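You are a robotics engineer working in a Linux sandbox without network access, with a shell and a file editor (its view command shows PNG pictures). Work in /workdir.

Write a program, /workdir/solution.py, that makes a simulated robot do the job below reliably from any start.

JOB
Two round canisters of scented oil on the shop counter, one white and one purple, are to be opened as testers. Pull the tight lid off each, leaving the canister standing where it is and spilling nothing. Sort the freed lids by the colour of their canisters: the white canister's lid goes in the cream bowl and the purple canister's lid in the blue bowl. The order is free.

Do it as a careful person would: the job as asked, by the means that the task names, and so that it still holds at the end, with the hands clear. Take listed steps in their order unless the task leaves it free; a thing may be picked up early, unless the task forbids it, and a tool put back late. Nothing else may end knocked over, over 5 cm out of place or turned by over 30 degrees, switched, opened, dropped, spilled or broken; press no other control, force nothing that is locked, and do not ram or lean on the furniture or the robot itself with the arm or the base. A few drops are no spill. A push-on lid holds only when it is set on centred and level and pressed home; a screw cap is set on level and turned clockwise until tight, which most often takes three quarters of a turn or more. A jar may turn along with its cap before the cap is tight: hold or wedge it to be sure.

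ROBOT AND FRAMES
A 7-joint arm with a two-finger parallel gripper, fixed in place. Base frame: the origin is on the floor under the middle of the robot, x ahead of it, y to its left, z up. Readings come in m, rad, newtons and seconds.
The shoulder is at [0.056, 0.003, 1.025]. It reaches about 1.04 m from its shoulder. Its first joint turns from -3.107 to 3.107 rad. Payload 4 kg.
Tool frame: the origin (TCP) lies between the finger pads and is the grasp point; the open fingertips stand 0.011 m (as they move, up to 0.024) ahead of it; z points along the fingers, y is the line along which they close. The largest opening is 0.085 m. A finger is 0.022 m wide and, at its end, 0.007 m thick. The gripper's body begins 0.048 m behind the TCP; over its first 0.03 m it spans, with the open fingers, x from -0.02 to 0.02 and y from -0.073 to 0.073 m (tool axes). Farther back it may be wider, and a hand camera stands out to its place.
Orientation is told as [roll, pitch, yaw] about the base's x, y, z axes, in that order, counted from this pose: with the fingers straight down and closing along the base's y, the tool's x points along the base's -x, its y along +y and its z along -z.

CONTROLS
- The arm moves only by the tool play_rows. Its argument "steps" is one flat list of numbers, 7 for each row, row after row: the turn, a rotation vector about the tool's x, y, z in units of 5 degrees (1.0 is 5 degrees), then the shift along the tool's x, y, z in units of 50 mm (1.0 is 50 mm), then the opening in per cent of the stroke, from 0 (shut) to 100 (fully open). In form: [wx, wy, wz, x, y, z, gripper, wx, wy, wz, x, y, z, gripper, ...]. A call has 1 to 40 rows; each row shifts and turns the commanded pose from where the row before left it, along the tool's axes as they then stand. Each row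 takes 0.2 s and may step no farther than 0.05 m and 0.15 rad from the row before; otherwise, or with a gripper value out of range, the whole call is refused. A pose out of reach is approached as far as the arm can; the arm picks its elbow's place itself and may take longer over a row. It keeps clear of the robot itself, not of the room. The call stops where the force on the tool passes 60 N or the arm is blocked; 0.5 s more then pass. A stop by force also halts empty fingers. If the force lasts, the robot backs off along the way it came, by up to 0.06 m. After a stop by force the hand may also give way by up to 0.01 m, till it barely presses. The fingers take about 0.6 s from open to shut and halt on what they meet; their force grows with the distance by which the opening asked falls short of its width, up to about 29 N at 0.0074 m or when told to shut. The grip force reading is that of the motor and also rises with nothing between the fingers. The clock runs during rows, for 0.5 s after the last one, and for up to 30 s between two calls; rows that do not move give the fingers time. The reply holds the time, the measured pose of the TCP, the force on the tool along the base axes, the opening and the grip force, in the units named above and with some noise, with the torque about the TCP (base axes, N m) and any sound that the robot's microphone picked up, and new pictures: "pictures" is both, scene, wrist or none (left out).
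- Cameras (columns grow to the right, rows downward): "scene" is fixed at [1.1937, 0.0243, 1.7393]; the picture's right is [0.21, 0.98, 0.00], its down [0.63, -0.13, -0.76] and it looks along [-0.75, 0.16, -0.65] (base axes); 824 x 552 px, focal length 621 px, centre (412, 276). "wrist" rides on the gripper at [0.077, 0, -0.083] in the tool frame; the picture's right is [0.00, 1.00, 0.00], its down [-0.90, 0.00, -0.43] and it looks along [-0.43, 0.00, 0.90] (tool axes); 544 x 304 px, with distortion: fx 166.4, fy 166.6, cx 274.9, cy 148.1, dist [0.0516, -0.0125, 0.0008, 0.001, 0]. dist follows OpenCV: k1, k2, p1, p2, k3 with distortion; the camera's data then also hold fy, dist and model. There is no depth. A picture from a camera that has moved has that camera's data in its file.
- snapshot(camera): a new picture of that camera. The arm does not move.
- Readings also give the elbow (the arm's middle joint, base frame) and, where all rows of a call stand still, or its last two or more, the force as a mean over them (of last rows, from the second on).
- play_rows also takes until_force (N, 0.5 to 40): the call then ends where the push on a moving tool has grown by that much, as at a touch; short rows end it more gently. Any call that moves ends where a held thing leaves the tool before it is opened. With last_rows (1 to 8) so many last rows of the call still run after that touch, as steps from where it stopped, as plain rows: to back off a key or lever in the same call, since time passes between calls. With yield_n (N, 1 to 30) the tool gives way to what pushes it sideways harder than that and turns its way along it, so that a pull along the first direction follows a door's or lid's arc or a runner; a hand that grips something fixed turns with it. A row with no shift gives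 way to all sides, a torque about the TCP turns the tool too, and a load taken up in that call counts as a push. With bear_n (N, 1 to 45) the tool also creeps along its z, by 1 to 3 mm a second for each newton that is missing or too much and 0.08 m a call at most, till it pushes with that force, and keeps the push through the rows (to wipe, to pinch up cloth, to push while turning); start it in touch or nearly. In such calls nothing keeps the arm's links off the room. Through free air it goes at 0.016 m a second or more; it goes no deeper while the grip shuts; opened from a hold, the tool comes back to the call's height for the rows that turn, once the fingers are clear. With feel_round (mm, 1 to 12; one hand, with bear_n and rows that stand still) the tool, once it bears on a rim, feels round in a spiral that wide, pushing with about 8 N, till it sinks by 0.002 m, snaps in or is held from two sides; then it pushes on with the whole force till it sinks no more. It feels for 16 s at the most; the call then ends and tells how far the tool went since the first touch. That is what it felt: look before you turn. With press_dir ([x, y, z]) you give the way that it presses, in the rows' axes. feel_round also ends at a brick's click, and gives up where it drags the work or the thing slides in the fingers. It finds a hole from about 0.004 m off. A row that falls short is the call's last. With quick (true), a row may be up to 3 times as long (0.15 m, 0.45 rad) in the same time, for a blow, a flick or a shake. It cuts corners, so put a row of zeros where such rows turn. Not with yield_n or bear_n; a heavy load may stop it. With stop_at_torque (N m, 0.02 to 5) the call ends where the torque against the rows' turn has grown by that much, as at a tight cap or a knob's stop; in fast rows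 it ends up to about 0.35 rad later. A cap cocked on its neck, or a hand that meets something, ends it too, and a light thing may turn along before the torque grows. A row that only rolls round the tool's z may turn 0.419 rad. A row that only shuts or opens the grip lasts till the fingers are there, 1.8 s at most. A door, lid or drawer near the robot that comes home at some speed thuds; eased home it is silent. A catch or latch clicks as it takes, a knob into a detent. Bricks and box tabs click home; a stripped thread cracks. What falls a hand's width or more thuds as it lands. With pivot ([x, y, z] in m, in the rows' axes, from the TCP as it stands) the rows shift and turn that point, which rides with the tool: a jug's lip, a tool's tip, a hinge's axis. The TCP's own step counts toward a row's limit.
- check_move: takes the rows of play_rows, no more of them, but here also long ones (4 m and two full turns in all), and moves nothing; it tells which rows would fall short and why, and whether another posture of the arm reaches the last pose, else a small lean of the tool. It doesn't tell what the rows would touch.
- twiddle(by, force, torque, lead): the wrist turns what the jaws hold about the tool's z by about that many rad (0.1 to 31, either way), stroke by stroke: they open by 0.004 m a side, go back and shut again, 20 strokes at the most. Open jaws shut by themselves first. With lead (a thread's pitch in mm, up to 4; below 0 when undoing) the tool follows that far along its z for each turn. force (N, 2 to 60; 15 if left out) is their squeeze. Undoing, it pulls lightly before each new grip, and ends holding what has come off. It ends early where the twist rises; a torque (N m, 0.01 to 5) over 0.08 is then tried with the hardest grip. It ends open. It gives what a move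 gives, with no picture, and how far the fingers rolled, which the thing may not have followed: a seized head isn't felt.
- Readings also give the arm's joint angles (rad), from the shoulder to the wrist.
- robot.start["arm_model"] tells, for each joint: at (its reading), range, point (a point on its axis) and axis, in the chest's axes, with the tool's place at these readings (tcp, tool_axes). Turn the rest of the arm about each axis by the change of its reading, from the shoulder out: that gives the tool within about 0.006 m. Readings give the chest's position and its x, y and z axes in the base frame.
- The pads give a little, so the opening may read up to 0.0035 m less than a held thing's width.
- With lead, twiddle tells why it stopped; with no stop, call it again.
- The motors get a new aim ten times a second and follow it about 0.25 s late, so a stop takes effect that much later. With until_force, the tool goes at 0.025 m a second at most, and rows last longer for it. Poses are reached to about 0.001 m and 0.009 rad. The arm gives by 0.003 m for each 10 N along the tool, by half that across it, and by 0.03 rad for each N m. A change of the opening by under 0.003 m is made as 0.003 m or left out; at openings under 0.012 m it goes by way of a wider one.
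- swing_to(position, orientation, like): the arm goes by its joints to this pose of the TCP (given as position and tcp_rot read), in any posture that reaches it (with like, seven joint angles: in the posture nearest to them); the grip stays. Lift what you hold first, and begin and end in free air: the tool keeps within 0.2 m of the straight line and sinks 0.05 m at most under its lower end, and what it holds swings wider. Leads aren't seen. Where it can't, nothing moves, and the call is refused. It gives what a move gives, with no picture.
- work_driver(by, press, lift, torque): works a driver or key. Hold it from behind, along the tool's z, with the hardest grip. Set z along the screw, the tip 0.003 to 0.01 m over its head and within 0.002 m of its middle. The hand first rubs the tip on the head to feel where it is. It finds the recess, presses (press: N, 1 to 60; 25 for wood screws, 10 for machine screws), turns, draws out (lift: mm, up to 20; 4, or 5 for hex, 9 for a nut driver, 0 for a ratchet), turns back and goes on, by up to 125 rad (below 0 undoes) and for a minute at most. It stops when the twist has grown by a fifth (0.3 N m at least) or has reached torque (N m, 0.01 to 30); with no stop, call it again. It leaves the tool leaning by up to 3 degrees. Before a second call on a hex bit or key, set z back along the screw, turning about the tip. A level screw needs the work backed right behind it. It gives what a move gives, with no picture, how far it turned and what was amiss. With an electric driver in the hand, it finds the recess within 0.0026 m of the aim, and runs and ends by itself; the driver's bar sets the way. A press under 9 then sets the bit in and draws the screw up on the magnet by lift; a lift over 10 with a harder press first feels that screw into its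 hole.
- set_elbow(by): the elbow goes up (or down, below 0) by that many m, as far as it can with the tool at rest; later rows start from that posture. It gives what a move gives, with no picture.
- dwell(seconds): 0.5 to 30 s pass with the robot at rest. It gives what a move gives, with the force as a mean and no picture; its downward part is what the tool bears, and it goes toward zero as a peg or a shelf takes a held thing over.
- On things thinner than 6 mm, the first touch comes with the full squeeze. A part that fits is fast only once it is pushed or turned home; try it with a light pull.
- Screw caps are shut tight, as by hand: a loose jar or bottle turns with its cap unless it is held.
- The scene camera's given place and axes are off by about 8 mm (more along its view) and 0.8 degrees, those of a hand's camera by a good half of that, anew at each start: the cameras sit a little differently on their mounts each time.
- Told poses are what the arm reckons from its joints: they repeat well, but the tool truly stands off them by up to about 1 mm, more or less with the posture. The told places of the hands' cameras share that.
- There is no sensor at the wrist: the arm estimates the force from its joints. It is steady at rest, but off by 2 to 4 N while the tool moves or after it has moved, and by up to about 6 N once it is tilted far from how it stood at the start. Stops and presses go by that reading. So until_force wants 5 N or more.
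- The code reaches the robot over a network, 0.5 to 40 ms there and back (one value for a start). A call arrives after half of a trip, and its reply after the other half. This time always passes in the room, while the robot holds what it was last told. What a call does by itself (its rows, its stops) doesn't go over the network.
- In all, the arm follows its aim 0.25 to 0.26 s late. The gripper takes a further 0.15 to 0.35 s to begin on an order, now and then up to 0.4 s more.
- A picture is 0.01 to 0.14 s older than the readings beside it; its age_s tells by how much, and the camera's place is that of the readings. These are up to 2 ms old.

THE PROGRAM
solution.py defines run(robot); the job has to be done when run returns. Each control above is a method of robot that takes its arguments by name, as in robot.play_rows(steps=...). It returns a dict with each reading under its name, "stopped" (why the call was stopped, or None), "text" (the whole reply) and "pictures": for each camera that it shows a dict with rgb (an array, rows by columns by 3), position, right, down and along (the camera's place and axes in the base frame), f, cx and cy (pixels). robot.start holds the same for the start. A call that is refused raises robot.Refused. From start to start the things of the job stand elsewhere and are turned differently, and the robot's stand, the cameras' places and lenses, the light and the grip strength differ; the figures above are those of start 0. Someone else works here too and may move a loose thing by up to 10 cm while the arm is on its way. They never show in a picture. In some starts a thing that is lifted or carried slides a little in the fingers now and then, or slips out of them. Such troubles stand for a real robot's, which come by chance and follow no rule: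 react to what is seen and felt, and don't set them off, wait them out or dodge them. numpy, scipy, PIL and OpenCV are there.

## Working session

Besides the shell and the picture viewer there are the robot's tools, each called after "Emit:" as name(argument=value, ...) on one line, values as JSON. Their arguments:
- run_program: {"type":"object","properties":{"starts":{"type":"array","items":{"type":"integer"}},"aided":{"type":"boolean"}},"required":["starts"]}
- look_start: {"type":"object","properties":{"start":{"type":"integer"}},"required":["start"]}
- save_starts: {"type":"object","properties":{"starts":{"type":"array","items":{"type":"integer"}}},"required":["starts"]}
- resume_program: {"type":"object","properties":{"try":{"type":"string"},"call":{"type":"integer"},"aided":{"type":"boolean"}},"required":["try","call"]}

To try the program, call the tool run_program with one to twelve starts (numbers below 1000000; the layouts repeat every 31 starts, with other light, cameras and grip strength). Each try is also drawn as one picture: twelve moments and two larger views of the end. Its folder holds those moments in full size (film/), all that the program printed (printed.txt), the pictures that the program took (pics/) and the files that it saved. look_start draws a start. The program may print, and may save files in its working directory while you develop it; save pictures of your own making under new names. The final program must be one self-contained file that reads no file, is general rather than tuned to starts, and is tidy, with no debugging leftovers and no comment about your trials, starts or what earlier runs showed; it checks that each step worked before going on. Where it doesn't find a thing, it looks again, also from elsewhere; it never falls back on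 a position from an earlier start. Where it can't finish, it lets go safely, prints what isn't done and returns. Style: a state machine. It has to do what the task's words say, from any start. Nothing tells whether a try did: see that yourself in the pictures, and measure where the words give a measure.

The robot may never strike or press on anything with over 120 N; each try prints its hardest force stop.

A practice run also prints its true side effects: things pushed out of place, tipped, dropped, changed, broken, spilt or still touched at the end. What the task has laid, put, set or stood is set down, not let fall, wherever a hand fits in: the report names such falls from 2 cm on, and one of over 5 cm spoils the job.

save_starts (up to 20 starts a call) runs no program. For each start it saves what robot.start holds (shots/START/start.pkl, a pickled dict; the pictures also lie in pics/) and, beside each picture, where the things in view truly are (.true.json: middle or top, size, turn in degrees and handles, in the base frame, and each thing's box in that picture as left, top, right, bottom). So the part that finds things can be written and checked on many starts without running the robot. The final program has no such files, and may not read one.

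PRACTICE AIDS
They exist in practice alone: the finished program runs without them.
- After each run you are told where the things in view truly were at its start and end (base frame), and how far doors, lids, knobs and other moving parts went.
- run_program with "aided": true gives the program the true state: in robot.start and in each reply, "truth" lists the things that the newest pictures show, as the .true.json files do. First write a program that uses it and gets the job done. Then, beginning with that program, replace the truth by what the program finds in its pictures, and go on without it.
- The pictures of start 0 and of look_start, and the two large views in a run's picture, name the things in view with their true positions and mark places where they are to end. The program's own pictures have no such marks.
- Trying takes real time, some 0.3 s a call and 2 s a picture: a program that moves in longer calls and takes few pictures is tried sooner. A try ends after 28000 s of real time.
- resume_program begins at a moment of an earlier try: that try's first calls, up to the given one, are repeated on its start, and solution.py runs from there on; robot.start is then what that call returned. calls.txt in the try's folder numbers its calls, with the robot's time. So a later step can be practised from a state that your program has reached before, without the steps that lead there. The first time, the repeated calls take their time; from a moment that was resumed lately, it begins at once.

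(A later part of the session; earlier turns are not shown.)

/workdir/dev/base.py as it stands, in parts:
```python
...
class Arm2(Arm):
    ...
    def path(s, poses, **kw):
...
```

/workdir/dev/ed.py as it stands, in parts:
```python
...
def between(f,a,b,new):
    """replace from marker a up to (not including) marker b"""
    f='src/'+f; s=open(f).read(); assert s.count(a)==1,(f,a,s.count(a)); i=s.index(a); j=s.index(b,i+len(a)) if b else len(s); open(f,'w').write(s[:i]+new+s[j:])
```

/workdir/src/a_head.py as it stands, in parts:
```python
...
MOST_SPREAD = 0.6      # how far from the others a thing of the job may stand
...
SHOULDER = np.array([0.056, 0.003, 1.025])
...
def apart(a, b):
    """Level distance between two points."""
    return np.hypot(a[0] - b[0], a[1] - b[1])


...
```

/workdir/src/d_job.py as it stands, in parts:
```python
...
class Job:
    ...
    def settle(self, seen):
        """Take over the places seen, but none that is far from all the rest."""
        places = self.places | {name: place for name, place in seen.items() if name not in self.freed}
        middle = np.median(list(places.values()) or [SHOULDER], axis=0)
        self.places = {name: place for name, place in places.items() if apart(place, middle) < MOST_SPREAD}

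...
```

```bash
cd /workdir && cat src/c_move.py; cat dev/build.sh dev/fb.sh; ls dev
```

```text
# ---------------------------------------------------------------- moving

@dataclass
class Pose:
    position: np.ndarray
    azimuth: float
    tilt: float

    @property
    def axes(self):
        return tool_axes(self.azimuth, self.tilt)

    def reachable(self):
        """Whether the arm gets there with its elbow up and its wrist joint in range."""
        axes = self.axes
        wrist = self.position - WRIST_TO_TCP * axes[:, 2]
        span = np.linalg.norm(wrist - SHOULDER)
        if not 0.3 < span < WRIST_REACH:
            return False
        rise = (np.arcsin((wrist[2] - SHOULDER[2]) / span)
                - np.arccos((span ** 2 + FOREARM ** 2 - UPPER_ARM ** 2) / (2 * span * FOREARM)))
        forearm = np.cos(rise) * heading(bearing(wrist)) + np.sin(rise) * UP
        return forearm @ axes[:, 2] > np.cos(1.9)

    def moved(self, back=0.0, z=None):
        """The pose drawn back and set to a height, tilted further if the reach needs it."""
        position = self.position - back * heading(self.azimuth)
        pose = Pose(position if z is None else at_height(position, z), self.azimuth, self.tilt)
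        while not pose.reachable() and pose.tilt < np.radians(75):
            pose.tilt += np.radians(1)
        return pose


HAND_POINTS = np.vstack(finger_boxes(STROKE, 0.015) + wrist_boxes(0.025))


def clearance(position, axes, obstacles, held=None):
    """Least distance of the hand from upright cylinders, given as rows of (x, y, radius, top)."""
    points = position + (HAND_POINTS if held is None else np.vstack([HAND_POINTS, held])) @ axes.T
    points = points[points[:, 2] < obstacles[:, 3].max() + 0.05]
    if not len(points):
        return 0.05
    beside = np.linalg.norm(points[:, None, :2] - obstacles[:, :2], axis=-1) - obstacles[:, 2]
    above = points[:, None, 2] - obstacles[:, 3]
    outside = np.hypot(np.maximum(beside, 0), np.maximum(above, 0))
    return np.where(outside > 0, outside, np.maximum(beside, above)).min()


def choose_pose(position, obstacles, tilt, held=None):
    """The reachable pose at a point that keeps the hand clearest, with a tilt near the one wished, or None."""
    best, least = None, np.inf
    for swivel in np.radians(np.arange(-90, 91, 10)):
        upright = Pose(position, bearing(position) + swivel, tilt)
        pose = Pose(position, upright.azimuth, upright.moved(z=position[2] + 0.015).tilt)
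        if not pose.reachable() or pose.tilt > np.radians(65):
            continue
        room = clearance(pose.position, pose.axes, obstacles, held)
        cost = -100 * min(room, 0.025) - 200 * min(room, 0.008) + 0.6 * abs(swivel) + 2 * (pose.tilt - tilt)
        if cost < least and room > -0.008:
            best, least = pose, cost
    return best


def between(start, end, step, twist):
    """Evenly spaced (position, axes) pairs after `start`, up to `end`."""
    shift = end[0] - start[0]
    spin = Rotation.from_matrix(start[1].T @ end[1]).as_rotvec()
    count = int(max(1, np.ceil(np.linalg.norm(shift) / step), np.ceil(np.linalg.norm(spin) / twist)))
    return [(start[0] + shift * k / count, start[1] @ turn(spin * k / count)) for k in range(1, count + 1)]


class Arm:
    """The robot's controls, in base-frame poses.  Rows count from the pose last commanded."""

    def __init__(self, robot):
        self.robot = robot
        self.reading = robot.start
        self.position, self.axes = pose_of(robot.start)
        self.opening = 100.0
        self.popped = False         # whether the last sound heard from a lid was that of its coming off

    @property
    def holding(self):
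        """Whether the fingers squeeze something as wide as a lid."""
        return abs(self.reading["finger_gap"] - 2 * LID_RADIUS) < 0.004 and self.reading["finger_force"] > 4

    @property
    def wound_up(self):
        """Whether the upper arm has twisted so far that a joint may soon be at its end."""
        return np.abs(self.reading["joint angles"])[[0, 2, 4, 6]].max() > 2.5

    @property
    def pose(self):
        x, _, z = self.axes.T
        forward = x + z
        return Pose(self.position, np.arctan2(forward[1], forward[0]), np.arccos(min(-z[2], 1.0)))

    def _note(self, reply):
        """Take in a reply; return whether the call ran to its end."""
        self.reading = reply
        for sound in re.findall("pop|snap", str(reply.get("heard", ""))):
            self.popped = sound == "pop"
        position, axes = pose_of(reply)
        complete = not (reply["stopped"] or "out of reach" in reply["text"]
                        or np.linalg.norm(position - self.position) > 0.015)
        if not complete:
            self.position, self.axes = position, axes
        return complete

    def _plan(self, goals, step, twist):
        """The poses on the straight lines through Poses or (position, axes) pairs, and a row for each."""
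        path = [(self.position, self.axes)]
        for goal in goals:
            path += between(path[-1], (goal.position, goal.axes) if isinstance(goal, Pose) else goal, step, twist)
        rows = [[*Rotation.from_matrix(axes.T @ next_axes).as_rotvec() / np.radians(5),
                 *axes.T @ (next_position - position) / 0.05, self.opening]
                for (position, axes), (next_position, next_axes) in zip(path, path[1:])]
        return path[1:], rows

    def can_move(self, *goals):
        rows = self._plan(goals, 0.03, 0.12)[1]
        return "would fall short" not in self.robot.check_move(steps=np.ravel(rows[:MOST_ROWS]).tolist())

    def move(self, *goals, step=0.03, twist=0.12, **options):
        """Go through the goals in straight lines; return whether the tool got there."""
        path, rows = self._plan(goals, step, twist)
        for first in range(0, len(rows), MOST_ROWS):
            part = slice(first, first + MOST_ROWS)
            self.position, self.axes = path[part][-1]
            if not self._note(self.robot.play_rows(steps=np.ravel(rows[part]).tolist(), **options)):
                return False
        return True

    def rise(self, by, **options):
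        return self.move((self.position + by * UP, self.axes), **options)

    def stand(self, rows=1, **options):
        self._note(self.robot.play_rows(steps=[0, 0, 0, 0, 0, 0, self.opening] * rows, **options))
        return self.reading

    def set_gap(self, gap):
        self.opening = 100 * gap / STROKE
        self.stand(2)

    def picture(self, cameras):
        """New pictures, taken at rest.  In free air the commanded place is also set right."""
        reading = self.stand(pictures=cameras)
        position = np.array(reading["position"])
        if np.linalg.norm(position - self.position) > 0.0015:
            self.position = position
        return reading

    def swing(self, pose):
        """Go to a pose by the joints, ending with the elbow up and the wrist unwound."""
        orientation = Rotation.from_matrix(pose.axes @ FINGERS_DOWN).as_euler("xyz")
        like = [float(bearing(pose.position - WRIST_TO_TCP * pose.axes[:, 2])), 0.1, 0.0, 1.0, 0.0, 1.4, 0.0]
        try:
            reply = self.robot.swing_to(position=pose.position.tolist(), orientation=orientation.tolist(), like=like)
        except self.robot.Refused:
            return False
        self.position, self.axes = pose.position, pose.axes
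        return self._note(reply)

    def unwind(self):
        """Roll the tool about its own axis until the last joint is at mid-range."""
        angle = self.reading["joint angles"][6]
        return self.move(*[(self.position, self.axes @ turn([0, 0, angle * share])) for share in (0.5, 1.0)])

cd /workdir; cat src/*.py > solution.py; [ "$1" = dev ] && cat dev/hook.py >> solution.py; python3 -c "import solution"
# sh dev/fb.sh "['lift','mid']"  -> dev build with injected faults
cd /workdir; sh dev/build.sh dev; echo "MODES = $1" >> solution.py; cat dev/faults.py >> solution.py; python3 -c "import solution"
a_feat.py
ana.py
base.py
build.sh
col.py
e1.py
e10.py
e11.py
e12.py
e13.py
e14.py
e2.py
e3.py
e4.py
e5.py
e6.py
e7.py
e8.py
e9.py
ed.py
eh.py
faults.py
fb.sh
hand.py
hook.py
lab.py
lab.sh
pic.py
pry.py
rep.py
show.py
t_blue.py
t_feat.py
t_ghost.py
t_last.py
t_lid.py
t_loose.py
t_moves.py
t_prof.py
t_rose.py
t_rose2.py
t_scene.py
```

```bash
cd /workdir && cat dev/ed.py && cat dev/faults.py && cat dev/hook.py && cat dev/rep.py && sed -n 160,180p src/d_job.py
```

```text
def sub(f,a,b):
    f='src/'+f; s=open(f).read(); assert s.count(a)==1,(f,a,s.count(a)); open(f,'w').write(s.replace(a,b))
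def between(f,a,b,new):
    """replace from marker a up to (not including) marker b"""
    f='src/'+f; s=open(f).read(); assert s.count(a)==1,(f,a,s.count(a)); i=s.index(a); j=s.index(b,i+len(a)) if b else len(s); open(f,'w').write(s[:i]+new+s[j:])


# ---- practice-only fault injection (aided runs only), to exercise the mending states
import os as _os
_plain_run = run
def run(robot):
    assert 'truth' in robot.start
    rng = np.random.default_rng(int(abs(robot.start['position'][0]) * 1e4 + abs(robot.start['pictures']['scene']['rgb'].astype(int).sum()) % 1000))
    modes = {c: MODES[rng.integers(len(MODES))] for c in BOWL_FOR}; fired = set()
    print('FAULTS', modes)
    real = robot.play_rows; box = {}
    class R:
        start = robot.start; Refused = robot.Refused
        def __getattr__(s, k): return getattr(robot, k)
        def play_rows(s, steps, **kw):
            job = box['job']; m = modes.get(job.colour); st = box.get('state'); n = len(steps) // 7
            k = None
            if job.colour not in fired and job.held is not None and n > 2:
                if m == 'lift' and st == 'lift': k = rng.integers(0, n - 1)
                if m == 'early' and st == 'carry': k = rng.integers(1, 4)
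                if m == 'mid' and st == 'carry': k = rng.integers(3, max(4, n - 4))
                if m == 'late' and st == 'carry': k = rng.integers(n - 5, n - 1)
            if k is None: return real(steps=steps, **kw)
            fired.add(job.colour); rows = np.reshape(steps, (-1, 7))[:k + 2].copy(); g = rows[0, 6]; rows[k:, 6] = 100
            real(steps=rows.ravel().tolist()); real(steps=[0, 0, 0, 0, 0, 0, 100] * 4)
            o = dict(real(steps=[0, 0, 0, 0, 0, 0, g] * 3, pictures='both')); o['stopped'] = 'injected drop'
            print('DROP', job.colour, m, k, n, o['position'], [(np.round(t["centre"], 3).tolist(), t.get("tilt")) for t in o["truth"] if t["name"] == "canister lid"])
            return o
    init = Job.__init__
    def __init__(s, r): init(s, r); box['job'] = s
    Job.__init__ = __init__
    def wrap(name):
        f = getattr(Job, name)
        def g(s):
            box['state'] = name; m = modes.get(s.colour)
            if s.colour not in fired:
                if m == 'nopry' and name == 'pry':
                    fired.add(s.colour); s.freed.add(s.colour); return s.lift
                d = rng.uniform(.02, .1) * heading(rng.uniform(0, 6.3))
                if m == 'can' and name == 'hover':
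                    fired.add(s.colour); s.lid = s.lid + d; s.places[s.colour] = s.places[s.colour] + d; print('CAN', d)
                if m == 'bowl' and name == 'carry':
                    fired.add(s.colour); s.places[s.bowl] = s.places[s.bowl] + d; print('BOWL', d)
            return f(s)
        g.__name__ = name; setattr(Job, name, g)
    for name in ('hover', 'pry', 'lift', 'carry', 'set_down', 'reach', 'find_lost_lid'): wrap(name)
    _plain_run(R())


# ---- development logging (not part of the final program)
import pickle as _pk, time as _tm
class _Spy:
    def __init__(s, r): s.r = r; s.start = r.start; s.Refused = r.Refused; s.log = [dict(r.start, state='start', n=0)]; s.state = ''; s.n = 0; s.notes = []
    def __getattr__(s, k):
        def f(**kw):
            o = getattr(s.r, k)(**kw)
            if k == 'check_move':
                if 'would fall short' in o: s.notes.append('SHORT(%s)' % o['text'][18:90])
                return o
            s.n += 1
            s.log.append(dict(o, state=s.state, n=s.n, off={a: b.copy() for a, b in s.job.offset.items()}, held=s.job.held))
            if o['stopped']: s.notes.append('STOP#%d(%s)' % (s.n, o['stopped'][:70]))
            if 'heard' in o: s.notes.append('%s#%d' % (o['heard'], s.n))
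            if 'out of reach' in o['text']: s.notes.append('REACH#%d' % s.n)
            return o
        return f
def run(robot):
    spy = _Spy(robot); job = Job(spy); spy.job = job
    state = job.unfold; lines = []
    try:
        while state is not None:
            spy.state = state.__name__; n0 = spy.n; spy.notes = []
            state = state()
            lines.append('%s:%d' % (spy.state, n0 + 1) + ('[' + ' '.join(spy.notes) + ']' if spy.notes else ''))
            spy.log[-1].setdefault('after', []).append(dict(state=spy.state, places=dict(job.places), lid=job.lid, colour=job.colour, clutter=job.clutter, off=dict(job.offset),
                 grasp=job.grasp and (job.grasp.position, job.grasp.azimuth, job.grasp.tilt), release=job.drop and (job.drop.position, job.drop.azimuth, job.drop.tilt)))
    finally:
        open('trace.txt', 'w').write(' '.join(lines) + '\n')
        _pk.dump(spy.log, open('log.pkl', 'wb'))
"""summary of logged runs: python3 dev/rep.py FIRST [LAST]"""
import sys,glob,pickle,numpy as np
def runs(a,b):
    return [d for d in sorted(glob.glob('runs/*')) if a<=int(d[5:8])<=b]
import re
def short(t):
    t=re.sub(r'unfold:1 survey:3 choose:\d+ hover:\d+ calibrate:\d+ ','~ ',t)
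    t=re.sub(r'hover:\d+ reach:\d+ grip:\d+ pry:(\d+)\[pop#(\d+)\] lift:\d+',lambda m:'G(%d)@%s'%(int(m[2])-int(m[1])+1,m[1]),t)
    t=re.sub(r'carry:\d+ set_down:(\d+) release:\d+ check:\d+ choose:\d+',r'P@\1',t)
    t=re.sub(r' park:\d+ report:\d+','.',t)
    return t[:900]
def truth_near(l,name,p):
    T=[t for t in l.get('truth',[]) if t['name']==name]
    return min(T,key=lambda t:np.hypot(*(np.array(t['centre'])-p)[:2]),default=None)
if __name__=='__main__':
  a=int(sys.argv[1]); b=int(sys.argv[2]) if len(sys.argv)>2 else 999
  for d in runs(a,b):
    try: L=pickle.load(open(d+'/log.pkl','rb'))
    except Exception as e: print(d,e); continue
    print('==',d[5:],short(open(d+'/trace.txt').read().strip())); o=[]; last=L[0]
    for l in L:
        if l.get('truth'): last=l
        for A in l.get('after',[]):
            mm=lambda v:np.round(np.array(v)*1000,1).tolist()
            if A['state']=='calibrate': o.append('off%s'%mm(A['off']['wrist']))
            if A['state']=='reach':
                t=truth_near(last,'canister lid',A['lid']); g=A['grasp']
                o.append('grasp(t%d s%d)'%(np.degrees(g[2]),np.degrees(g[1]-np.arctan2(g[0][1]-.003,g[0][0]-.056))))
                if t: o.append('e%s'%mm((A['lid']-t['centre'])[:2]))
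            if A['state']=='carry' and l.get('truth'):
                t=truth_near(l,'canister lid',np.array(l['position']))
                if t: o.append('inhand%s'%mm(np.array(t['centre'])-l['position']+[0,0,.016])+'t%d'%t['tilt'])
            if A['state']=='set_down':
                g=A['release']; t=truth_near(last,'mixing bowl',g[0])
                o.append('rel(t%d s%d)'%(np.degrees(g[2]),np.degrees(g[1]-np.arctan2(g[0][1]-.003,g[0][0]-.056))))
                if t: o.append('e%s'%mm((g[0]-t['centre'])[:2]))
    print('   ',*o[:13], '|',open(d+'/printed.txt').read().strip()[-200:].replace('Both canisters are open and each lid lies in its bowl.','OK'))
                    and all(apart(lid, other) > BOWL_RADIUS for other in self.sorted_lids())):
                return lid
        return None

    def may_rest_at(self, lid):
        """Whether the counter, a canister or a bowl is there to bear a lid."""
        return lid[2] < LID_TOP_ON_COUNTER + 0.015 or any(apart(lid, place) < 0.06 for place in self.places.values())

    def in_bowl(self, lid):
        return lid is not None and apart(lid, self.places[self.bowl]) < 0.025 and lid[2] < BOWL_RIM + 0.015

    def open_hand(self):
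        self.arm.set_gap(STROKE)
        self.held = None

    def give_up(self, reason):
        self.failed[self.colour] = reason
        return self.choose

    # -- states: getting ready
```

```bash
cd /workdir && python3 - <<'E'
import sys; sys.path.insert(0,'dev')
from ed import *
between('d_job.py','    def settle(self, seen):','    def notice_moves','''    def settle(self, seen):
        """Take over the places seen, but none that is far from all the rest."""
        middle = np.median(list((seen | self.places).values()) or [SHOULDER], axis=0)
        self.places |= {name: place for name, place in seen.items()
                        if name not in self.freed and apart(place, middle) < MOST_SPREAD}

''')
E
sh dev/fb.sh "['nopry']" && echo ok
```

```text
ok
```

Emit:
run_program(starts=[7,8,13], aided=true)

```text
start 7: the program ran to its end; ended at 122 s after 83 calls; force stops 0; side effects: none; picture: runs/029_start7/film.png
truly, at the start (base frame, m): lidded canister middle [0.376, 0.658, 1.128], turned -169.0 degrees; canister lid middle [0.376, 0.658, 1.173], turned -169.0 degrees; mixing bowl middle [0.5, 0.404, 1.104], turned 180.0 degrees; lidded canister middle [0.193, 0.611, 1.128], turned 5.0 degrees; canister lid middle [0.193, 0.611, 1.173], turned 5.0 degrees; mixing bowl middle [0.359, 0.369, 1.104], turned 87.0 degrees
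truly, at the end (base frame, m): lidded canister middle [0.376, 0.66, 1.128], turned -171.0 degrees; canister lid middle [0.5, 0.405, 1.108], turned 171.0 degrees; mixing bowl middle [0.5, 0.404, 1.104], turned 180.0 degrees; lidded canister middle [0.191, 0.613, 1.128], turned 4.0 degrees; canister lid middle [0.358, 0.368, 1.107], turned -21.0 degrees; mixing bowl middle [0.359, 0.369, 1.104], turned 87.0 degrees; marker cap middle [0.085, 0.475, 1.206], turned -180.0 degrees; marker cap middle [0.059, 0.475, 1.206], turned -180.0 degrees; marker pen middle [0.085, 0.474, 1.151], turned -180.0 degrees; marker pen middle [0.059, 0.474, 1.151], turned -180.0 degrees; pen pot middle [0.071, 0.474, 1.135], turned 170.0 degrees; marker cap middle [-0.017, 0.529, 1.27], turned 180.0 degrees; marker cap middle [0.07, 0.575, 1.206], turned -180.0 degrees; marker cap middle [0.044, 0.575, 1.206], turned -180.0 degrees; marker pen middle [0.07, 0.574, 1.151], turned -180.0 degrees; marker pen middle [-0.018, 0.54, 1.183], turned 180.0 degrees
FAULTS {'white': 'nopry', 'purple': 'nopry'}
Both canisters are open and each lid lies in its bowl.

start 8: the program ran to its end; ended at 116 s after 78 calls; force stops 0; side effects: none; picture: runs/029_start8/film.png
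truly, at the start (base frame, m): lidded canister middle [0.452, 0.165, 1.128], turned -107.0 degrees; canister lid middle [0.452, 0.165, 1.173], turned -107.0 degrees; mixing bowl middle [0.578, 0.341, 1.104], turned -45.0 degrees; lidded canister middle [0.67, 0.036, 1.128], turned -55.0 degrees; canister lid middle [0.67, 0.036, 1.173], turned -55.0 degrees; mixing bowl middle [0.727, 0.277, 1.104], turned -166.0 degrees; marker pen middle [0.762, -0.083, 1.151], turned -45.0 degrees; pen pot middle [0.772, -0.093, 1.129], turned -55.0 degrees; marker cap middle [0.762, -0.084, 1.206], turned -45.0 degrees; marker pen middle [0.781, -0.102, 1.151], turned -45.0 degrees; marker cap middle [0.78, -0.102, 1.206], turned -45.0 degrees; pen pot middle [0.841, -0.148, 1.129], turned -55.0 degrees; pen pot middle [0.832, -0.012, 1.135], turned -55.0 degrees; marker cap middle [0.822, -0.003, 1.206], turned -45.0 degrees; marker pen middle [0.847, -0.121, 1.183], turned -45.0 degrees; marker pen middle [0.841, -0.021, 1.151], turned -45.0 degrees
truly, at the end (base frame, m): lidded canister middle [0.453, 0.166, 1.128], turned -106.0 degrees; canister lid middle [0.578, 0.34, 1.107], turned -97.0 degrees; mixing bowl middle [0.578, 0.341, 1.104], turned -45.0 degrees; lidded canister middle [0.67, 0.038, 1.128], turned -57.0 degrees; canister lid middle [0.728, 0.277, 1.107], turned -35.0 degrees; mixing bowl middle [0.727, 0.277, 1.104], turned -166.0 degrees; small glass middle [0.405, 0.344, 1.119], turned -45.0 degrees
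FAULTS {'white': 'nopry', 'purple': 'nopry'}
Both canisters are open and each lid lies in its bowl.

start 13: the program ran to its end; ended at 111 s after 75 calls; force stops 0; side effects: none; picture: runs/029_start13/film.png
truly, at the start (base frame, m): lidded canister middle [0.463, 0.156, 1.128], turned 49.0 degrees; canister lid middle [0.463, 0.156, 1.173], turned 49.0 degrees; mixing bowl middle [0.598, 0.362, 1.104], turned 123.0 degrees; lidded canister middle [0.709, 0.035, 1.128], turned 42.0 degrees; canister lid middle [0.709, 0.035, 1.173], turned 42.0 degrees; mixing bowl middle [0.742, 0.257, 1.104], turned 144.0 degrees; marker pen middle [0.746, -0.067, 1.151], turned -45.0 degrees; pen pot middle [0.756, -0.077, 1.129], turned -55.0 degrees; marker cap middle [0.745, -0.068, 1.206], turned -45.0 degrees; marker pen middle [0.764, -0.086, 1.151], turned -45.0 degrees; marker cap middle [0.764, -0.086, 1.206], turned -45.0 degrees; pen pot middle [0.825, -0.132, 1.129], turned -55.0 degrees; marker pen middle [0.806, 0.014, 1.151], turned -45.0 degrees; marker pen middle [0.832, -0.105, 1.183], turned -45.0 degrees; pen pot middle [0.816, 0.004, 1.135], turned -55.0 degrees; marker cap middle [0.806, 0.014, 1.206], turned -45.0 degrees
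truly, at the end (base frame, m): lidded canister middle [0.463, 0.158, 1.128], turned 49.0 degrees; canister lid middle [0.597, 0.361, 1.108], turned 61.0 degrees; mixing bowl middle [0.598, 0.362, 1.104], turned 123.0 degrees; lidded canister middle [0.709, 0.036, 1.128], turned 43.0 degrees; canister lid middle [0.742, 0.258, 1.107], turned 66.0 degrees; mixing bowl middle [0.742, 0.257, 1.104], turned 144.0 degrees; small glass middle [0.389, 0.361, 1.119], turned -45.0 degrees; marker cap middle [0.745, -0.068, 1.206], turned -45.0 degrees
FAULTS {'white': 'nopry', 'purple': 'nopry'}
Both canisters are open and each lid lies in its bowl.
```

```bash
cd /workdir && sh dev/build.sh dev
```

```text
(no output)
```

Emit:
run_program(starts=[1023,1024,1025,1026,1027,1028,1029,1030,1031,1032,1033,1034])

```text
start 1023: the program ran to its end; ended at 106 s after 70 calls; force stops 0; side effects: none; picture: runs/030_start1023/film.png
truly, at the start (base frame, m): lidded canister middle [0.699, 0.199, 1.128], turned -36.0 degrees; canister lid middle [0.699, 0.199, 1.173], turned -36.0 degrees; mixing bowl middle [0.73, -0.011, 1.104], turned -148.0 degrees; lidded canister middle [0.624, 0.385, 1.128], turned -49.0 degrees; canister lid middle [0.624, 0.385, 1.173], turned -49.0 degrees; mixing bowl middle [0.529, 0.132, 1.104], turned -15.0 degrees; marker pen middle [0.437, 0.387, 1.151], turned 135.0 degrees
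truly, at the end (base frame, m): lidded canister middle [0.7, 0.201, 1.128], turned -36.0 degrees; canister lid middle [0.729, -0.01, 1.107], turned -49.0 degrees; mixing bowl middle [0.73, -0.011, 1.104], turned -148.0 degrees; lidded canister middle [0.625, 0.387, 1.128], turned -50.0 degrees; canister lid middle [0.528, 0.13, 1.107], turned -66.0 degrees; mixing bowl middle [0.529, 0.132, 1.104], turned -15.0 degrees; marker cap middle [0.438, 0.388, 1.206], turned 135.0 degrees; marker cap middle [0.419, 0.406, 1.206], turned 135.0 degrees; marker pen middle [0.437, 0.387, 1.151], turned 135.0 degrees; marker pen middle [0.419, 0.406, 1.151], turned 135.0 degrees; pen pot middle [0.427, 0.397, 1.135], turned 125.0 degrees; marker cap middle [0.403, 0.498, 1.27], turned 135.0 degrees; marker cap middle [0.498, 0.469, 1.206], turned 135.0 degrees; marker cap middle [0.479, 0.488, 1.206], turned 135.0 degrees; marker pen middle [0.497, 0.469, 1.151], turned 135.0 degrees
Both canisters are open and each lid lies in its bowl.

start 1024: the program ran to its end; ended at 110 s after 69 calls; force stops 0; side effects: none; picture: runs/030_start1024/film.png
truly, at the start (base frame, m): lidded canister middle [0.745, 0.26, 1.128], turned -19.0 degrees; canister lid middle [0.745, 0.26, 1.173], turned -19.0 degrees; mixing bowl middle [0.765, 0.006, 1.104], turned 150.0 degrees; lidded canister middle [0.53, 0.297, 1.128], turned 43.0 degrees; canister lid middle [0.53, 0.297, 1.173], turned 43.0 degrees; mixing bowl middle [0.6, 0.148, 1.104], turned -124.0 degrees; small glass middle [0.918, 0.034, 1.119], turned 135.0 degrees
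truly, at the end (base frame, m): lidded canister middle [0.746, 0.263, 1.128], turned -18.0 degrees; canister lid middle [0.763, 0.007, 1.107], turned -36.0 degrees; mixing bowl middle [0.765, 0.006, 1.104], turned 150.0 degrees; lidded canister middle [0.531, 0.298, 1.128], turned 42.0 degrees; canister lid middle [0.599, 0.148, 1.108], turned -13.0 degrees; mixing bowl middle [0.6, 0.148, 1.104], turned -124.0 degrees; marker cap middle [0.501, 0.381, 1.206], turned 135.0 degrees; marker cap middle [0.483, 0.399, 1.206], turned 135.0 degrees; marker pen middle [0.501, 0.38, 1.151], turned 135.0 degrees; marker pen middle [0.482, 0.399, 1.151], turned 135.0 degrees; pen pot middle [0.491, 0.39, 1.135], turned 125.0 degrees; marker cap middle [0.468, 0.492, 1.27], turned 135.0 degrees; marker cap middle [0.561, 0.462, 1.206], turned 135.0 degrees; marker cap middle [0.543, 0.481, 1.206], turned 135.0 degrees; marker pen middle [0.476, 0.501, 1.183], turned 135.0 degrees
Both canisters are open and each lid lies in its bowl.

start 1025: the program ran to its end; ended at 113 s after 69 calls; force stops 0; side effects: none; picture: runs/030_start1025/film.png
truly, at the start (base frame, m): lidded canister middle [0.878, 0.157, 1.128], turned -114.0 degrees; canister lid middle [0.878, 0.157, 1.173], turned -114.0 degrees; mixing bowl middle [0.796, -0.109, 1.104], turned -27.0 degrees; lidded canister middle [0.706, 0.24, 1.128], turned -105.0 degrees; canister lid middle [0.706, 0.24, 1.173], turned -105.0 degrees; mixing bowl middle [0.62, 0.011, 1.104], turned -114.0 degrees; pen pot middle [0.599, 0.278, 1.135], turned 125.0 degrees; marker pen middle [0.59, 0.286, 1.151], turned 135.0 degrees; marker cap middle [0.609, 0.269, 1.206], turned 135.0 degrees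; marker cap middle [0.591, 0.287, 1.206], turned 135.0 degrees; marker pen middle [0.669, 0.349, 1.151], turned 135.0 degrees; marker pen middle [0.584, 0.387, 1.183], turned 135.0 degrees; pen pot middle [0.659, 0.359, 1.129], turned 125.0 degrees; marker pen middle [0.651, 0.368, 1.151], turned 135.0 degrees; marker cap middle [0.669, 0.35, 1.206], turned 135.0 degrees; marker cap middle [0.651, 0.368, 1.206], turned 135.0 degrees
truly, at the end (base frame, m): lidded canister middle [0.877, 0.157, 1.128], turned -115.0 degrees; canister lid middle [0.796, -0.108, 1.107], turned -133.0 degrees; mixing bowl middle [0.796, -0.109, 1.104], turned -27.0 degrees; lidded canister middle [0.705, 0.242, 1.128], turned -104.0 degrees; canister lid middle [0.618, 0.011, 1.108], turned -173.0 degrees; mixing bowl middle [0.62, 0.011, 1.104], turned -114.0 degrees; marker cap middle [0.609, 0.269, 1.206], turned 135.0 degrees; marker cap middle [0.591, 0.287, 1.206], turned 135.0 degrees; marker pen middle [0.609, 0.268, 1.151], turned 135.0 degrees; marker pen middle [0.59, 0.286, 1.151], turned 135.0 degrees; marker cap middle [0.576, 0.378, 1.27], turned 135.0 degrees; pen pot middle [0.599, 0.278, 1.135], turned 125.0 degrees; marker cap middle [0.669, 0.35, 1.206], turned 135.0 degrees; marker cap middle [0.651, 0.368, 1.206], turned 135.0 degrees; marker pen middle [0.584, 0.387, 1.183], turned 135.0 degrees; marker cap middle [0.582, 0.423, 1.206], turned 135.0 degrees
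Both canisters are open and each lid lies in its bowl.

start 1026: the program ran to its end; ended at 103 s after 67 calls; force stops 0; side effects: none; picture: runs/030_start1026/film.png
truly, at the start (base frame, m): lidded canister middle [0.805, 0.19, 1.128], turned -148.0 degrees; canister lid middle [0.805, 0.19, 1.173], turned -148.0 degrees; mixing bowl middle [0.843, 0.034, 1.104], turned -156.0 degrees; lidded canister middle [0.708, 0.248, 1.128], turned -145.0 degrees; canister lid middle [0.708, 0.248, 1.173], turned -145.0 degrees; mixing bowl middle [0.614, 0.059, 1.104], turned -12.0 degrees; pen pot middle [0.55, 0.327, 1.135], turned 125.0 degrees; marker cap middle [0.561, 0.317, 1.206], turned 135.0 degrees; marker pen middle [0.542, 0.335, 1.151], turned 135.0 degrees; marker cap middle [0.542, 0.336, 1.206], turned 135.0 degrees; marker pen middle [0.62, 0.398, 1.151], turned 135.0 degrees; pen pot middle [0.61, 0.408, 1.129], turned 125.0 degrees; marker cap middle [0.621, 0.399, 1.206], turned 135.0 degrees; marker pen middle [0.602, 0.416, 1.151], turned 135.0 degrees; marker pen middle [0.535, 0.436, 1.183], turned 135.0 degrees; marker cap middle [0.602, 0.417, 1.206], turned 135.0 degrees
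truly, at the end (base frame, m): lidded canister middle [0.805, 0.192, 1.128], turned -146.0 degrees; canister lid middle [0.842, 0.035, 1.107], turned -151.0 degrees; mixing bowl middle [0.843, 0.034, 1.104], turned -156.0 degrees; lidded canister middle [0.708, 0.25, 1.128], turned -146.0 degrees; canister lid middle [0.614, 0.059, 1.107], turned -160.0 degrees; mixing bowl middle [0.614, 0.059, 1.104], turned -12.0 degrees; marker cap middle [0.561, 0.317, 1.206], turned 135.0 degrees; marker cap middle [0.542, 0.336, 1.206], turned 135.0 degrees; marker pen middle [0.56, 0.317, 1.151], turned 135.0 degrees; marker pen middle [0.542, 0.335, 1.151], turned 135.0 degrees; pen pot middle [0.55, 0.327, 1.135], turned 125.0 degrees; marker cap middle [0.527, 0.427, 1.27], turned 135.0 degrees; marker cap middle [0.621, 0.399, 1.206], turned 135.0 degrees; marker cap middle [0.602, 0.417, 1.206], turned 135.0 degrees; marker pen middle [0.535, 0.436, 1.183], turned 135.0 degrees; marker pen middle [0.62, 0.398, 1.151], turned 135.0 degrees
Both canisters are open and each lid lies in its bowl.

start 1027: the program ran to its end; ended at 106 s after 67 calls; force stops 0; side effects: none; picture: runs/030_start1027/film.png
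truly, at the start (base frame, m): lidded canister middle [0.499, 0.154, 1.128], turned -30.0 degrees; canister lid middle [0.499, 0.154, 1.173], turned -30.0 degrees; mixing bowl middle [0.583, 0.342, 1.104], turned -145.0 degrees; lidded canister middle [0.66, -0.034, 1.128], turned 95.0 degrees; canister lid middle [0.66, -0.034, 1.173], turned 95.0 degrees; mixing bowl middle [0.762, 0.186, 1.104], turned -153.0 degrees; marker pen middle [0.793, -0.115, 1.151], turned -45.0 degrees; marker cap middle [0.793, -0.115, 1.206], turned -45.0 degrees; pen pot middle [0.803, -0.124, 1.129], turned -55.0 degrees; marker pen middle [0.812, -0.133, 1.151], turned -45.0 degrees; marker cap middle [0.811, -0.133, 1.206], turned -45.0 degrees; marker pen middle [0.853, -0.033, 1.151], turned -45.0 degrees; pen pot middle [0.873, -0.18, 1.129], turned -55.0 degrees; pen pot middle [0.863, -0.043, 1.135], turned -55.0 degrees; marker cap middle [0.853, -0.034, 1.206], turned -45.0 degrees; marker pen middle [0.879, -0.153, 1.183], turned -45.0 degrees
truly, at the end (base frame, m): lidded canister middle [0.5, 0.156, 1.128], turned -31.0 degrees; canister lid middle [0.583, 0.342, 1.107], turned -15.0 degrees; mixing bowl middle [0.583, 0.342, 1.104], turned -145.0 degrees; lidded canister middle [0.662, -0.034, 1.128], turned 94.0 degrees; canister lid middle [0.762, 0.186, 1.108], turned 113.0 degrees; mixing bowl middle [0.762, 0.186, 1.104], turned -153.0 degrees; small glass middle [0.436, 0.313, 1.119], turned -45.0 degrees
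Both canisters are open and each lid lies in its bowl.

start 1028: the program ran to its end; ended at 112 s after 69 calls; force stops 0; side effects: none; picture: runs/030_start1028/film.png
truly, at the start (base frame, m): lidded canister middle [0.606, 0.168, 1.128], turned 135.0 degrees; canister lid middle [0.606, 0.168, 1.173], turned 135.0 degrees; mixing bowl middle [0.657, -0.049, 1.104], turned -46.0 degrees; lidded canister middle [0.595, 0.308, 1.128], turned 17.0 degrees; canister lid middle [0.595, 0.308, 1.173], turned 17.0 degrees; mixing bowl middle [0.455, 0.071, 1.104], turned -123.0 degrees; small glass middle [0.806, -0.078, 1.119], turned 135.0 degrees; marker cap middle [0.389, 0.269, 1.206], turned 135.0 degrees; pen pot middle [0.379, 0.279, 1.135], turned 125.0 degrees; marker cap middle [0.371, 0.288, 1.206], turned 135.0 degrees; marker pen middle [0.449, 0.35, 1.151], turned 135.0 degrees
truly, at the end (base frame, m): lidded canister middle [0.607, 0.17, 1.128], turned 136.0 degrees; canister lid middle [0.656, -0.049, 1.107], turned 114.0 degrees; mixing bowl middle [0.657, -0.049, 1.104], turned -46.0 degrees; lidded canister middle [0.596, 0.308, 1.128], turned 16.0 degrees; canister lid middle [0.455, 0.071, 1.108], turned -3.0 degrees; mixing bowl middle [0.455, 0.071, 1.104], turned -123.0 degrees; marker cap middle [0.389, 0.269, 1.206], turned 135.0 degrees; marker cap middle [0.371, 0.288, 1.206], turned 135.0 degrees; marker cap middle [0.355, 0.379, 1.27], turned 135.0 degrees; marker pen middle [0.371, 0.287, 1.151], turned 135.0 degrees; marker cap middle [0.45, 0.351, 1.206], turned 135.0 degrees; pen pot middle [0.379, 0.279, 1.135], turned 125.0 degrees; marker cap middle [0.431, 0.369, 1.206], turned 135.0 degrees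; marker pen middle [0.449, 0.35, 1.151], turned 135.0 degrees; marker pen middle [0.363, 0.388, 1.183], turned 135.0 degrees; marker pen middle [0.431, 0.368, 1.151], turned 135.0 degrees
Both canisters are open and each lid lies in its bowl.

start 1029: the program ran to its end; ended at 108 s after 69 calls; force stops 0; side effects: none; picture: runs/030_start1029/film.png
truly, at the start (base frame, m): lidded canister middle [0.662, 0.242, 1.128], turned -13.0 degrees; canister lid middle [0.662, 0.242, 1.173], turned -13.0 degrees; mixing bowl middle [0.744, 0.076, 1.104], turned 58.0 degrees; lidded canister middle [0.581, 0.408, 1.128], turned -133.0 degrees; canister lid middle [0.581, 0.408, 1.173], turned -133.0 degrees; mixing bowl middle [0.494, 0.168, 1.104], turned -116.0 degrees; kraft gift box middle [0.813, -0.035, 1.135], turned 135.0 degrees
truly, at the end (base frame, m): lidded canister middle [0.663, 0.24, 1.128], turned -13.0 degrees; canister lid middle [0.745, 0.076, 1.108], turned -26.0 degrees; mixing bowl middle [0.744, 0.076, 1.104], turned 58.0 degrees; lidded canister middle [0.581, 0.409, 1.128], turned -134.0 degrees; canister lid middle [0.493, 0.167, 1.108], turned -150.0 degrees; mixing bowl middle [0.494, 0.168, 1.104], turned -116.0 degrees; marker cap middle [0.445, 0.504, 1.206], turned 135.0 degrees; marker cap middle [0.426, 0.522, 1.206], turned 135.0 degrees
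Both canisters are open and each lid lies in its bowl.

start 1030: the program ran to its end; ended at 109 s after 69 calls; force stops 0; side effects: none; picture: runs/030_start1030/film.png
truly, at the start (base frame, m): lidded canister middle [0.376, 0.658, 1.128], turned -169.0 degrees; canister lid middle [0.376, 0.658, 1.173], turned -169.0 degrees; mixing bowl middle [0.5, 0.404, 1.104], turned 180.0 degrees; lidded canister middle [0.193, 0.611, 1.128], turned 5.0 degrees; canister lid middle [0.193, 0.611, 1.173], turned 5.0 degrees; mixing bowl middle [0.359, 0.369, 1.104], turned 87.0 degrees
truly, at the end (base frame, m): lidded canister middle [0.376, 0.659, 1.128], turned -169.0 degrees; canister lid middle [0.501, 0.405, 1.108], turned 171.0 degrees; mixing bowl middle [0.5, 0.404, 1.104], turned 180.0 degrees; lidded canister middle [0.192, 0.612, 1.128], turned 2.0 degrees; canister lid middle [0.36, 0.368, 1.107], turned -21.0 degrees; mixing bowl middle [0.359, 0.369, 1.104], turned 87.0 degrees; marker cap middle [0.085, 0.475, 1.206], turned -180.0 degrees; marker cap middle [0.059, 0.475, 1.206], turned -180.0 degrees; marker pen middle [0.085, 0.474, 1.151], turned -180.0 degrees; marker pen middle [0.059, 0.474, 1.151], turned -180.0 degrees; pen pot middle [0.071, 0.474, 1.135], turned 170.0 degrees; marker cap middle [-0.017, 0.529, 1.27], turned 180.0 degrees; marker cap middle [0.07, 0.575, 1.206], turned -180.0 degrees; marker cap middle [0.044, 0.575, 1.206], turned -180.0 degrees; marker pen middle [0.07, 0.574, 1.151], turned -180.0 degrees; marker pen middle [-0.018, 0.54, 1.183], turned 180.0 degrees
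Both canisters are open and each lid lies in its bowl.

start 1031: the program ran to its end; ended at 112 s after 69 calls; force stops 0; side effects: none; picture: runs/030_start1031/film.png
truly, at the start (base frame, m): lidded canister middle [0.452, 0.165, 1.128], turned -107.0 degrees; canister lid middle [0.452, 0.165, 1.173], turned -107.0 degrees; mixing bowl middle [0.578, 0.341, 1.104], turned -45.0 degrees; lidded canister middle [0.67, 0.036, 1.128], turned -55.0 degrees; canister lid middle [0.67, 0.036, 1.173], turned -55.0 degrees; mixing bowl middle [0.727, 0.277, 1.104], turned -166.0 degrees; marker pen middle [0.762, -0.083, 1.151], turned -45.0 degrees; pen pot middle [0.772, -0.093, 1.129], turned -55.0 degrees; marker cap middle [0.762, -0.084, 1.206], turned -45.0 degrees; marker cap middle [0.78, -0.102, 1.206], turned -45.0 degrees; pen pot middle [0.841, -0.148, 1.129], turned -55.0 degrees; pen pot middle [0.832, -0.012, 1.135], turned -55.0 degrees; marker cap middle [0.822, -0.003, 1.206], turned -45.0 degrees; marker pen middle [0.847, -0.121, 1.183], turned -45.0 degrees; marker pen middle [0.849, -0.156, 1.151], turned -45.0 degrees; marker cap middle [0.849, -0.157, 1.206], turned -45.0 degrees
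truly, at the end (base frame, m): lidded canister middle [0.454, 0.163, 1.128], turned -108.0 degrees; canister lid middle [0.578, 0.34, 1.107], turned -97.0 degrees; mixing bowl middle [0.578, 0.341, 1.104], turned -45.0 degrees; lidded canister middle [0.671, 0.036, 1.128], turned -55.0 degrees; canister lid middle [0.728, 0.277, 1.107], turned -36.0 degrees; mixing bowl middle [0.727, 0.277, 1.104], turned -166.0 degrees; small glass middle [0.405, 0.344, 1.119], turned -45.0 degrees
Both canisters are open and each lid lies in its bowl.

start 1032: the program ran to its end; ended at 104 s after 67 calls; force stops 0; side effects: none; picture: runs/030_start1032/film.png
truly, at the start (base frame, m): lidded canister middle [0.797, 0.093, 1.128], turned 136.0 degrees; canister lid middle [0.797, 0.093, 1.173], turned 136.0 degrees; mixing bowl middle [0.818, -0.172, 1.104], turned 166.0 degrees; lidded canister middle [0.61, 0.185, 1.128], turned -13.0 degrees; canister lid middle [0.61, 0.185, 1.173], turned -13.0 degrees; mixing bowl middle [0.571, -0.005, 1.104], turned 164.0 degrees; pen pot middle [0.518, 0.288, 1.135], turned 125.0 degrees; marker cap middle [0.529, 0.278, 1.206], turned 135.0 degrees; marker cap middle [0.51, 0.297, 1.206], turned 135.0 degrees; marker pen middle [0.503, 0.397, 1.183], turned 135.0 degrees; pen pot middle [0.579, 0.368, 1.129], turned 125.0 degrees; marker pen middle [0.571, 0.377, 1.151], turned 135.0 degrees; marker cap middle [0.59, 0.359, 1.206], turned 135.0 degrees; marker cap middle [0.495, 0.388, 1.27], turned 135.0 degrees; marker cap middle [0.571, 0.377, 1.206], turned 135.0 degrees; pen pot middle [0.51, 0.424, 1.129], turned 125.0 degrees
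truly, at the end (base frame, m): lidded canister middle [0.798, 0.094, 1.128], turned 133.0 degrees; canister lid middle [0.818, -0.171, 1.107], turned 112.0 degrees; mixing bowl middle [0.818, -0.172, 1.104], turned 166.0 degrees; lidded canister middle [0.611, 0.186, 1.128], turned -14.0 degrees; canister lid middle [0.569, -0.005, 1.107], turned -13.0 degrees; mixing bowl middle [0.571, -0.005, 1.104], turned 164.0 degrees; marker cap middle [0.529, 0.278, 1.206], turned 135.0 degrees; marker cap middle [0.51, 0.297, 1.206], turned 135.0 degrees; marker pen middle [0.528, 0.278, 1.151], turned 135.0 degrees; marker pen middle [0.51, 0.296, 1.151], turned 135.0 degrees; pen pot middle [0.518, 0.288, 1.135], turned 125.0 degrees; marker cap middle [0.495, 0.388, 1.27], turned 135.0 degrees; marker cap middle [0.59, 0.359, 1.206], turned 135.0 degrees; marker cap middle [0.571, 0.377, 1.206], turned 135.0 degrees; marker pen middle [0.503, 0.397, 1.183], turned 135.0 degrees; marker pen middle [0.589, 0.359, 1.151], turned 135.0 degrees
Both canisters are open and each lid lies in its bowl.

start 1033: the program ran to its end; ended at 110 s after 70 calls; force stops 0; side effects: none; picture: runs/030_start1033/film.png
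truly, at the start (base frame, m): lidded canister middle [0.549, -0.318, 1.128], turned 99.0 degrees; canister lid middle [0.549, -0.318, 1.173], turned 99.0 degrees; mixing bowl middle [0.422, -0.445, 1.104], turned 172.0 degrees; lidded canister middle [0.593, -0.109, 1.128], turned -22.0 degrees; canister lid middle [0.593, -0.109, 1.173], turned -22.0 degrees; mixing bowl middle [0.365, -0.185, 1.104], turned 76.0 degrees; marker pen middle [0.448, -0.009, 1.151], turned 90.0 degrees; pen pot middle [0.448, -0.021, 1.135], turned 80.0 degrees; marker pen middle [0.448, -0.035, 1.151], turned 90.0 degrees; marker cap middle [0.449, -0.009, 1.206], turned 90.0 degrees; marker cap middle [0.449, -0.035, 1.206], turned 90.0 degrees; marker pen middle [0.515, 0.068, 1.183], turned 90.0 degrees; marker pen middle [0.548, 0.006, 1.151], turned 90.0 degrees; pen pot middle [0.548, -0.006, 1.129], turned 80.0 degrees; pen pot middle [0.538, 0.082, 1.129], turned 80.0 degrees; marker pen middle [0.548, -0.02, 1.151], turned 90.0 degrees
truly, at the end (base frame, m): lidded canister middle [0.551, -0.318, 1.128], turned 100.0 degrees; canister lid middle [0.422, -0.444, 1.108], turned 81.0 degrees; mixing bowl middle [0.422, -0.445, 1.104], turned 172.0 degrees; lidded canister middle [0.594, -0.107, 1.128], turned -24.0 degrees; canister lid middle [0.365, -0.186, 1.107], turned -105.0 degrees; mixing bowl middle [0.365, -0.185, 1.104], turned 76.0 degrees; marker cap middle [0.449, -0.035, 1.206], turned 90.0 degrees; marker cap middle [0.449, -0.009, 1.206], turned 90.0 degrees; marker pen middle [0.448, -0.035, 1.151], turned 90.0 degrees; marker cap middle [0.549, -0.02, 1.206], turned 90.0 degrees; marker cap middle [0.503, 0.067, 1.27], turned 90.0 degrees; marker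 pen middle [0.448, -0.009, 1.151], turned 90.0 degrees; pen pot middle [0.448, -0.021, 1.135], turned 80.0 degrees; marker cap middle [0.549, 0.006, 1.206], turned 90.0 degrees; marker pen middle [0.548, -0.02, 1.151], turned 90.0 degrees; marker pen middle [0.548, 0.006, 1.151], turned 90.0 degrees
Both canisters are open and each lid lies in its bowl.

start 1034: the program ran to its end; ended at 111 s after 71 calls; force stops 0; side effects: none; picture: runs/030_start1034/film.png
truly, at the start (base frame, m): lidded canister middle [0.397, 0.671, 1.128], turned -6.0 degrees; canister lid middle [0.397, 0.671, 1.173], turned -6.0 degrees; mixing bowl middle [0.42, 0.531, 1.104], turned -143.0 degrees; lidded canister middle [0.255, 0.648, 1.128], turned 30.0 degrees; canister lid middle [0.255, 0.648, 1.173], turned 30.0 degrees; mixing bowl middle [0.329, 0.37, 1.104], turned -12.0 degrees
truly, at the end (base frame, m): lidded canister middle [0.398, 0.672, 1.128], turned -7.0 degrees; canister lid middle [0.419, 0.529, 1.107], turned -19.0 degrees; mixing bowl middle [0.42, 0.531, 1.104], turned -143.0 degrees; lidded canister middle [0.254, 0.65, 1.128], turned 30.0 degrees; canister lid middle [0.329, 0.369, 1.107], turned 13.0 degrees; mixing bowl middle [0.329, 0.37, 1.104], turned -12.0 degrees; marker cap middle [0.122, 0.571, 1.206], turned -180.0 degrees; marker cap middle [0.096, 0.571, 1.206], turned -180.0 degrees; marker pen middle [0.122, 0.57, 1.151], turned -180.0 degrees; marker pen middle [0.096, 0.57, 1.151], turned -180.0 degrees; pen pot middle [0.108, 0.57, 1.135], turned 170.0 degrees; marker cap middle [0.02, 0.625, 1.27], turned 180.0 degrees; marker cap middle [0.107, 0.671, 1.206], turned -180.0 degrees; marker cap middle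 [0.081, 0.671, 1.206], turned -180.0 degrees; marker pen middle [0.019, 0.636, 1.183], turned 180.0 degrees; marker pen middle [0.107, 0.67, 1.151], turned -180.0 degrees
Both canisters are open and each lid lies in its bowl.
```

```bash
cd /workdir && python3 dev/rep.py 30 30 | grep '=='
```

```text
== 030_start1023 ~ G(2)@20 carry:27 P@31 G(2)@45 P@54.
== 030_start1024 ~ G(4)@20 P@31 G(2)@45 P@54.
== 030_start1025 ~ G(2)@20 P@29 G(4)@43 P@54.
== 030_start1026 ~ G(2)@20 P@29 G(2)@43 P@52.
== 030_start1027 ~ G(2)@20 P@29 G(2)@43 P@52.
== 030_start1028 ~ G(2)@20 P@29 G(4)@43 P@54.
== 030_start1029 ~ G(4)@20 P@31 G(2)@45 P@54.
== 030_start1030 unfold:1 survey:3 choose:5 hover:5[SHORT(row 7, 8, 9, 10, 11 (row 7: joint 1 at its end (1 is at the shoulder); s)] calibrate:9 G(2)@22 P@31 G(2)@45 P@54.
== 030_start1031 ~ G(4)@20 P@31 G(2)@45 P@54.
== 030_start1032 ~ G(2)@20 P@29 G(2)@43 P@52.
== 030_start1033 ~ G(2)@20 P@29 G(2)@43 carry:50 P@54.
== 030_start1034 unfold:1 survey:3 choose:5 hover:5[SHORT(row 6, 7, 8, 9, 10, 11 (row 6: joint 1 at its end (1 is at the shoulder))] calibrate:9 G(2)@22 P@31 G(4)@45 P@56.
```

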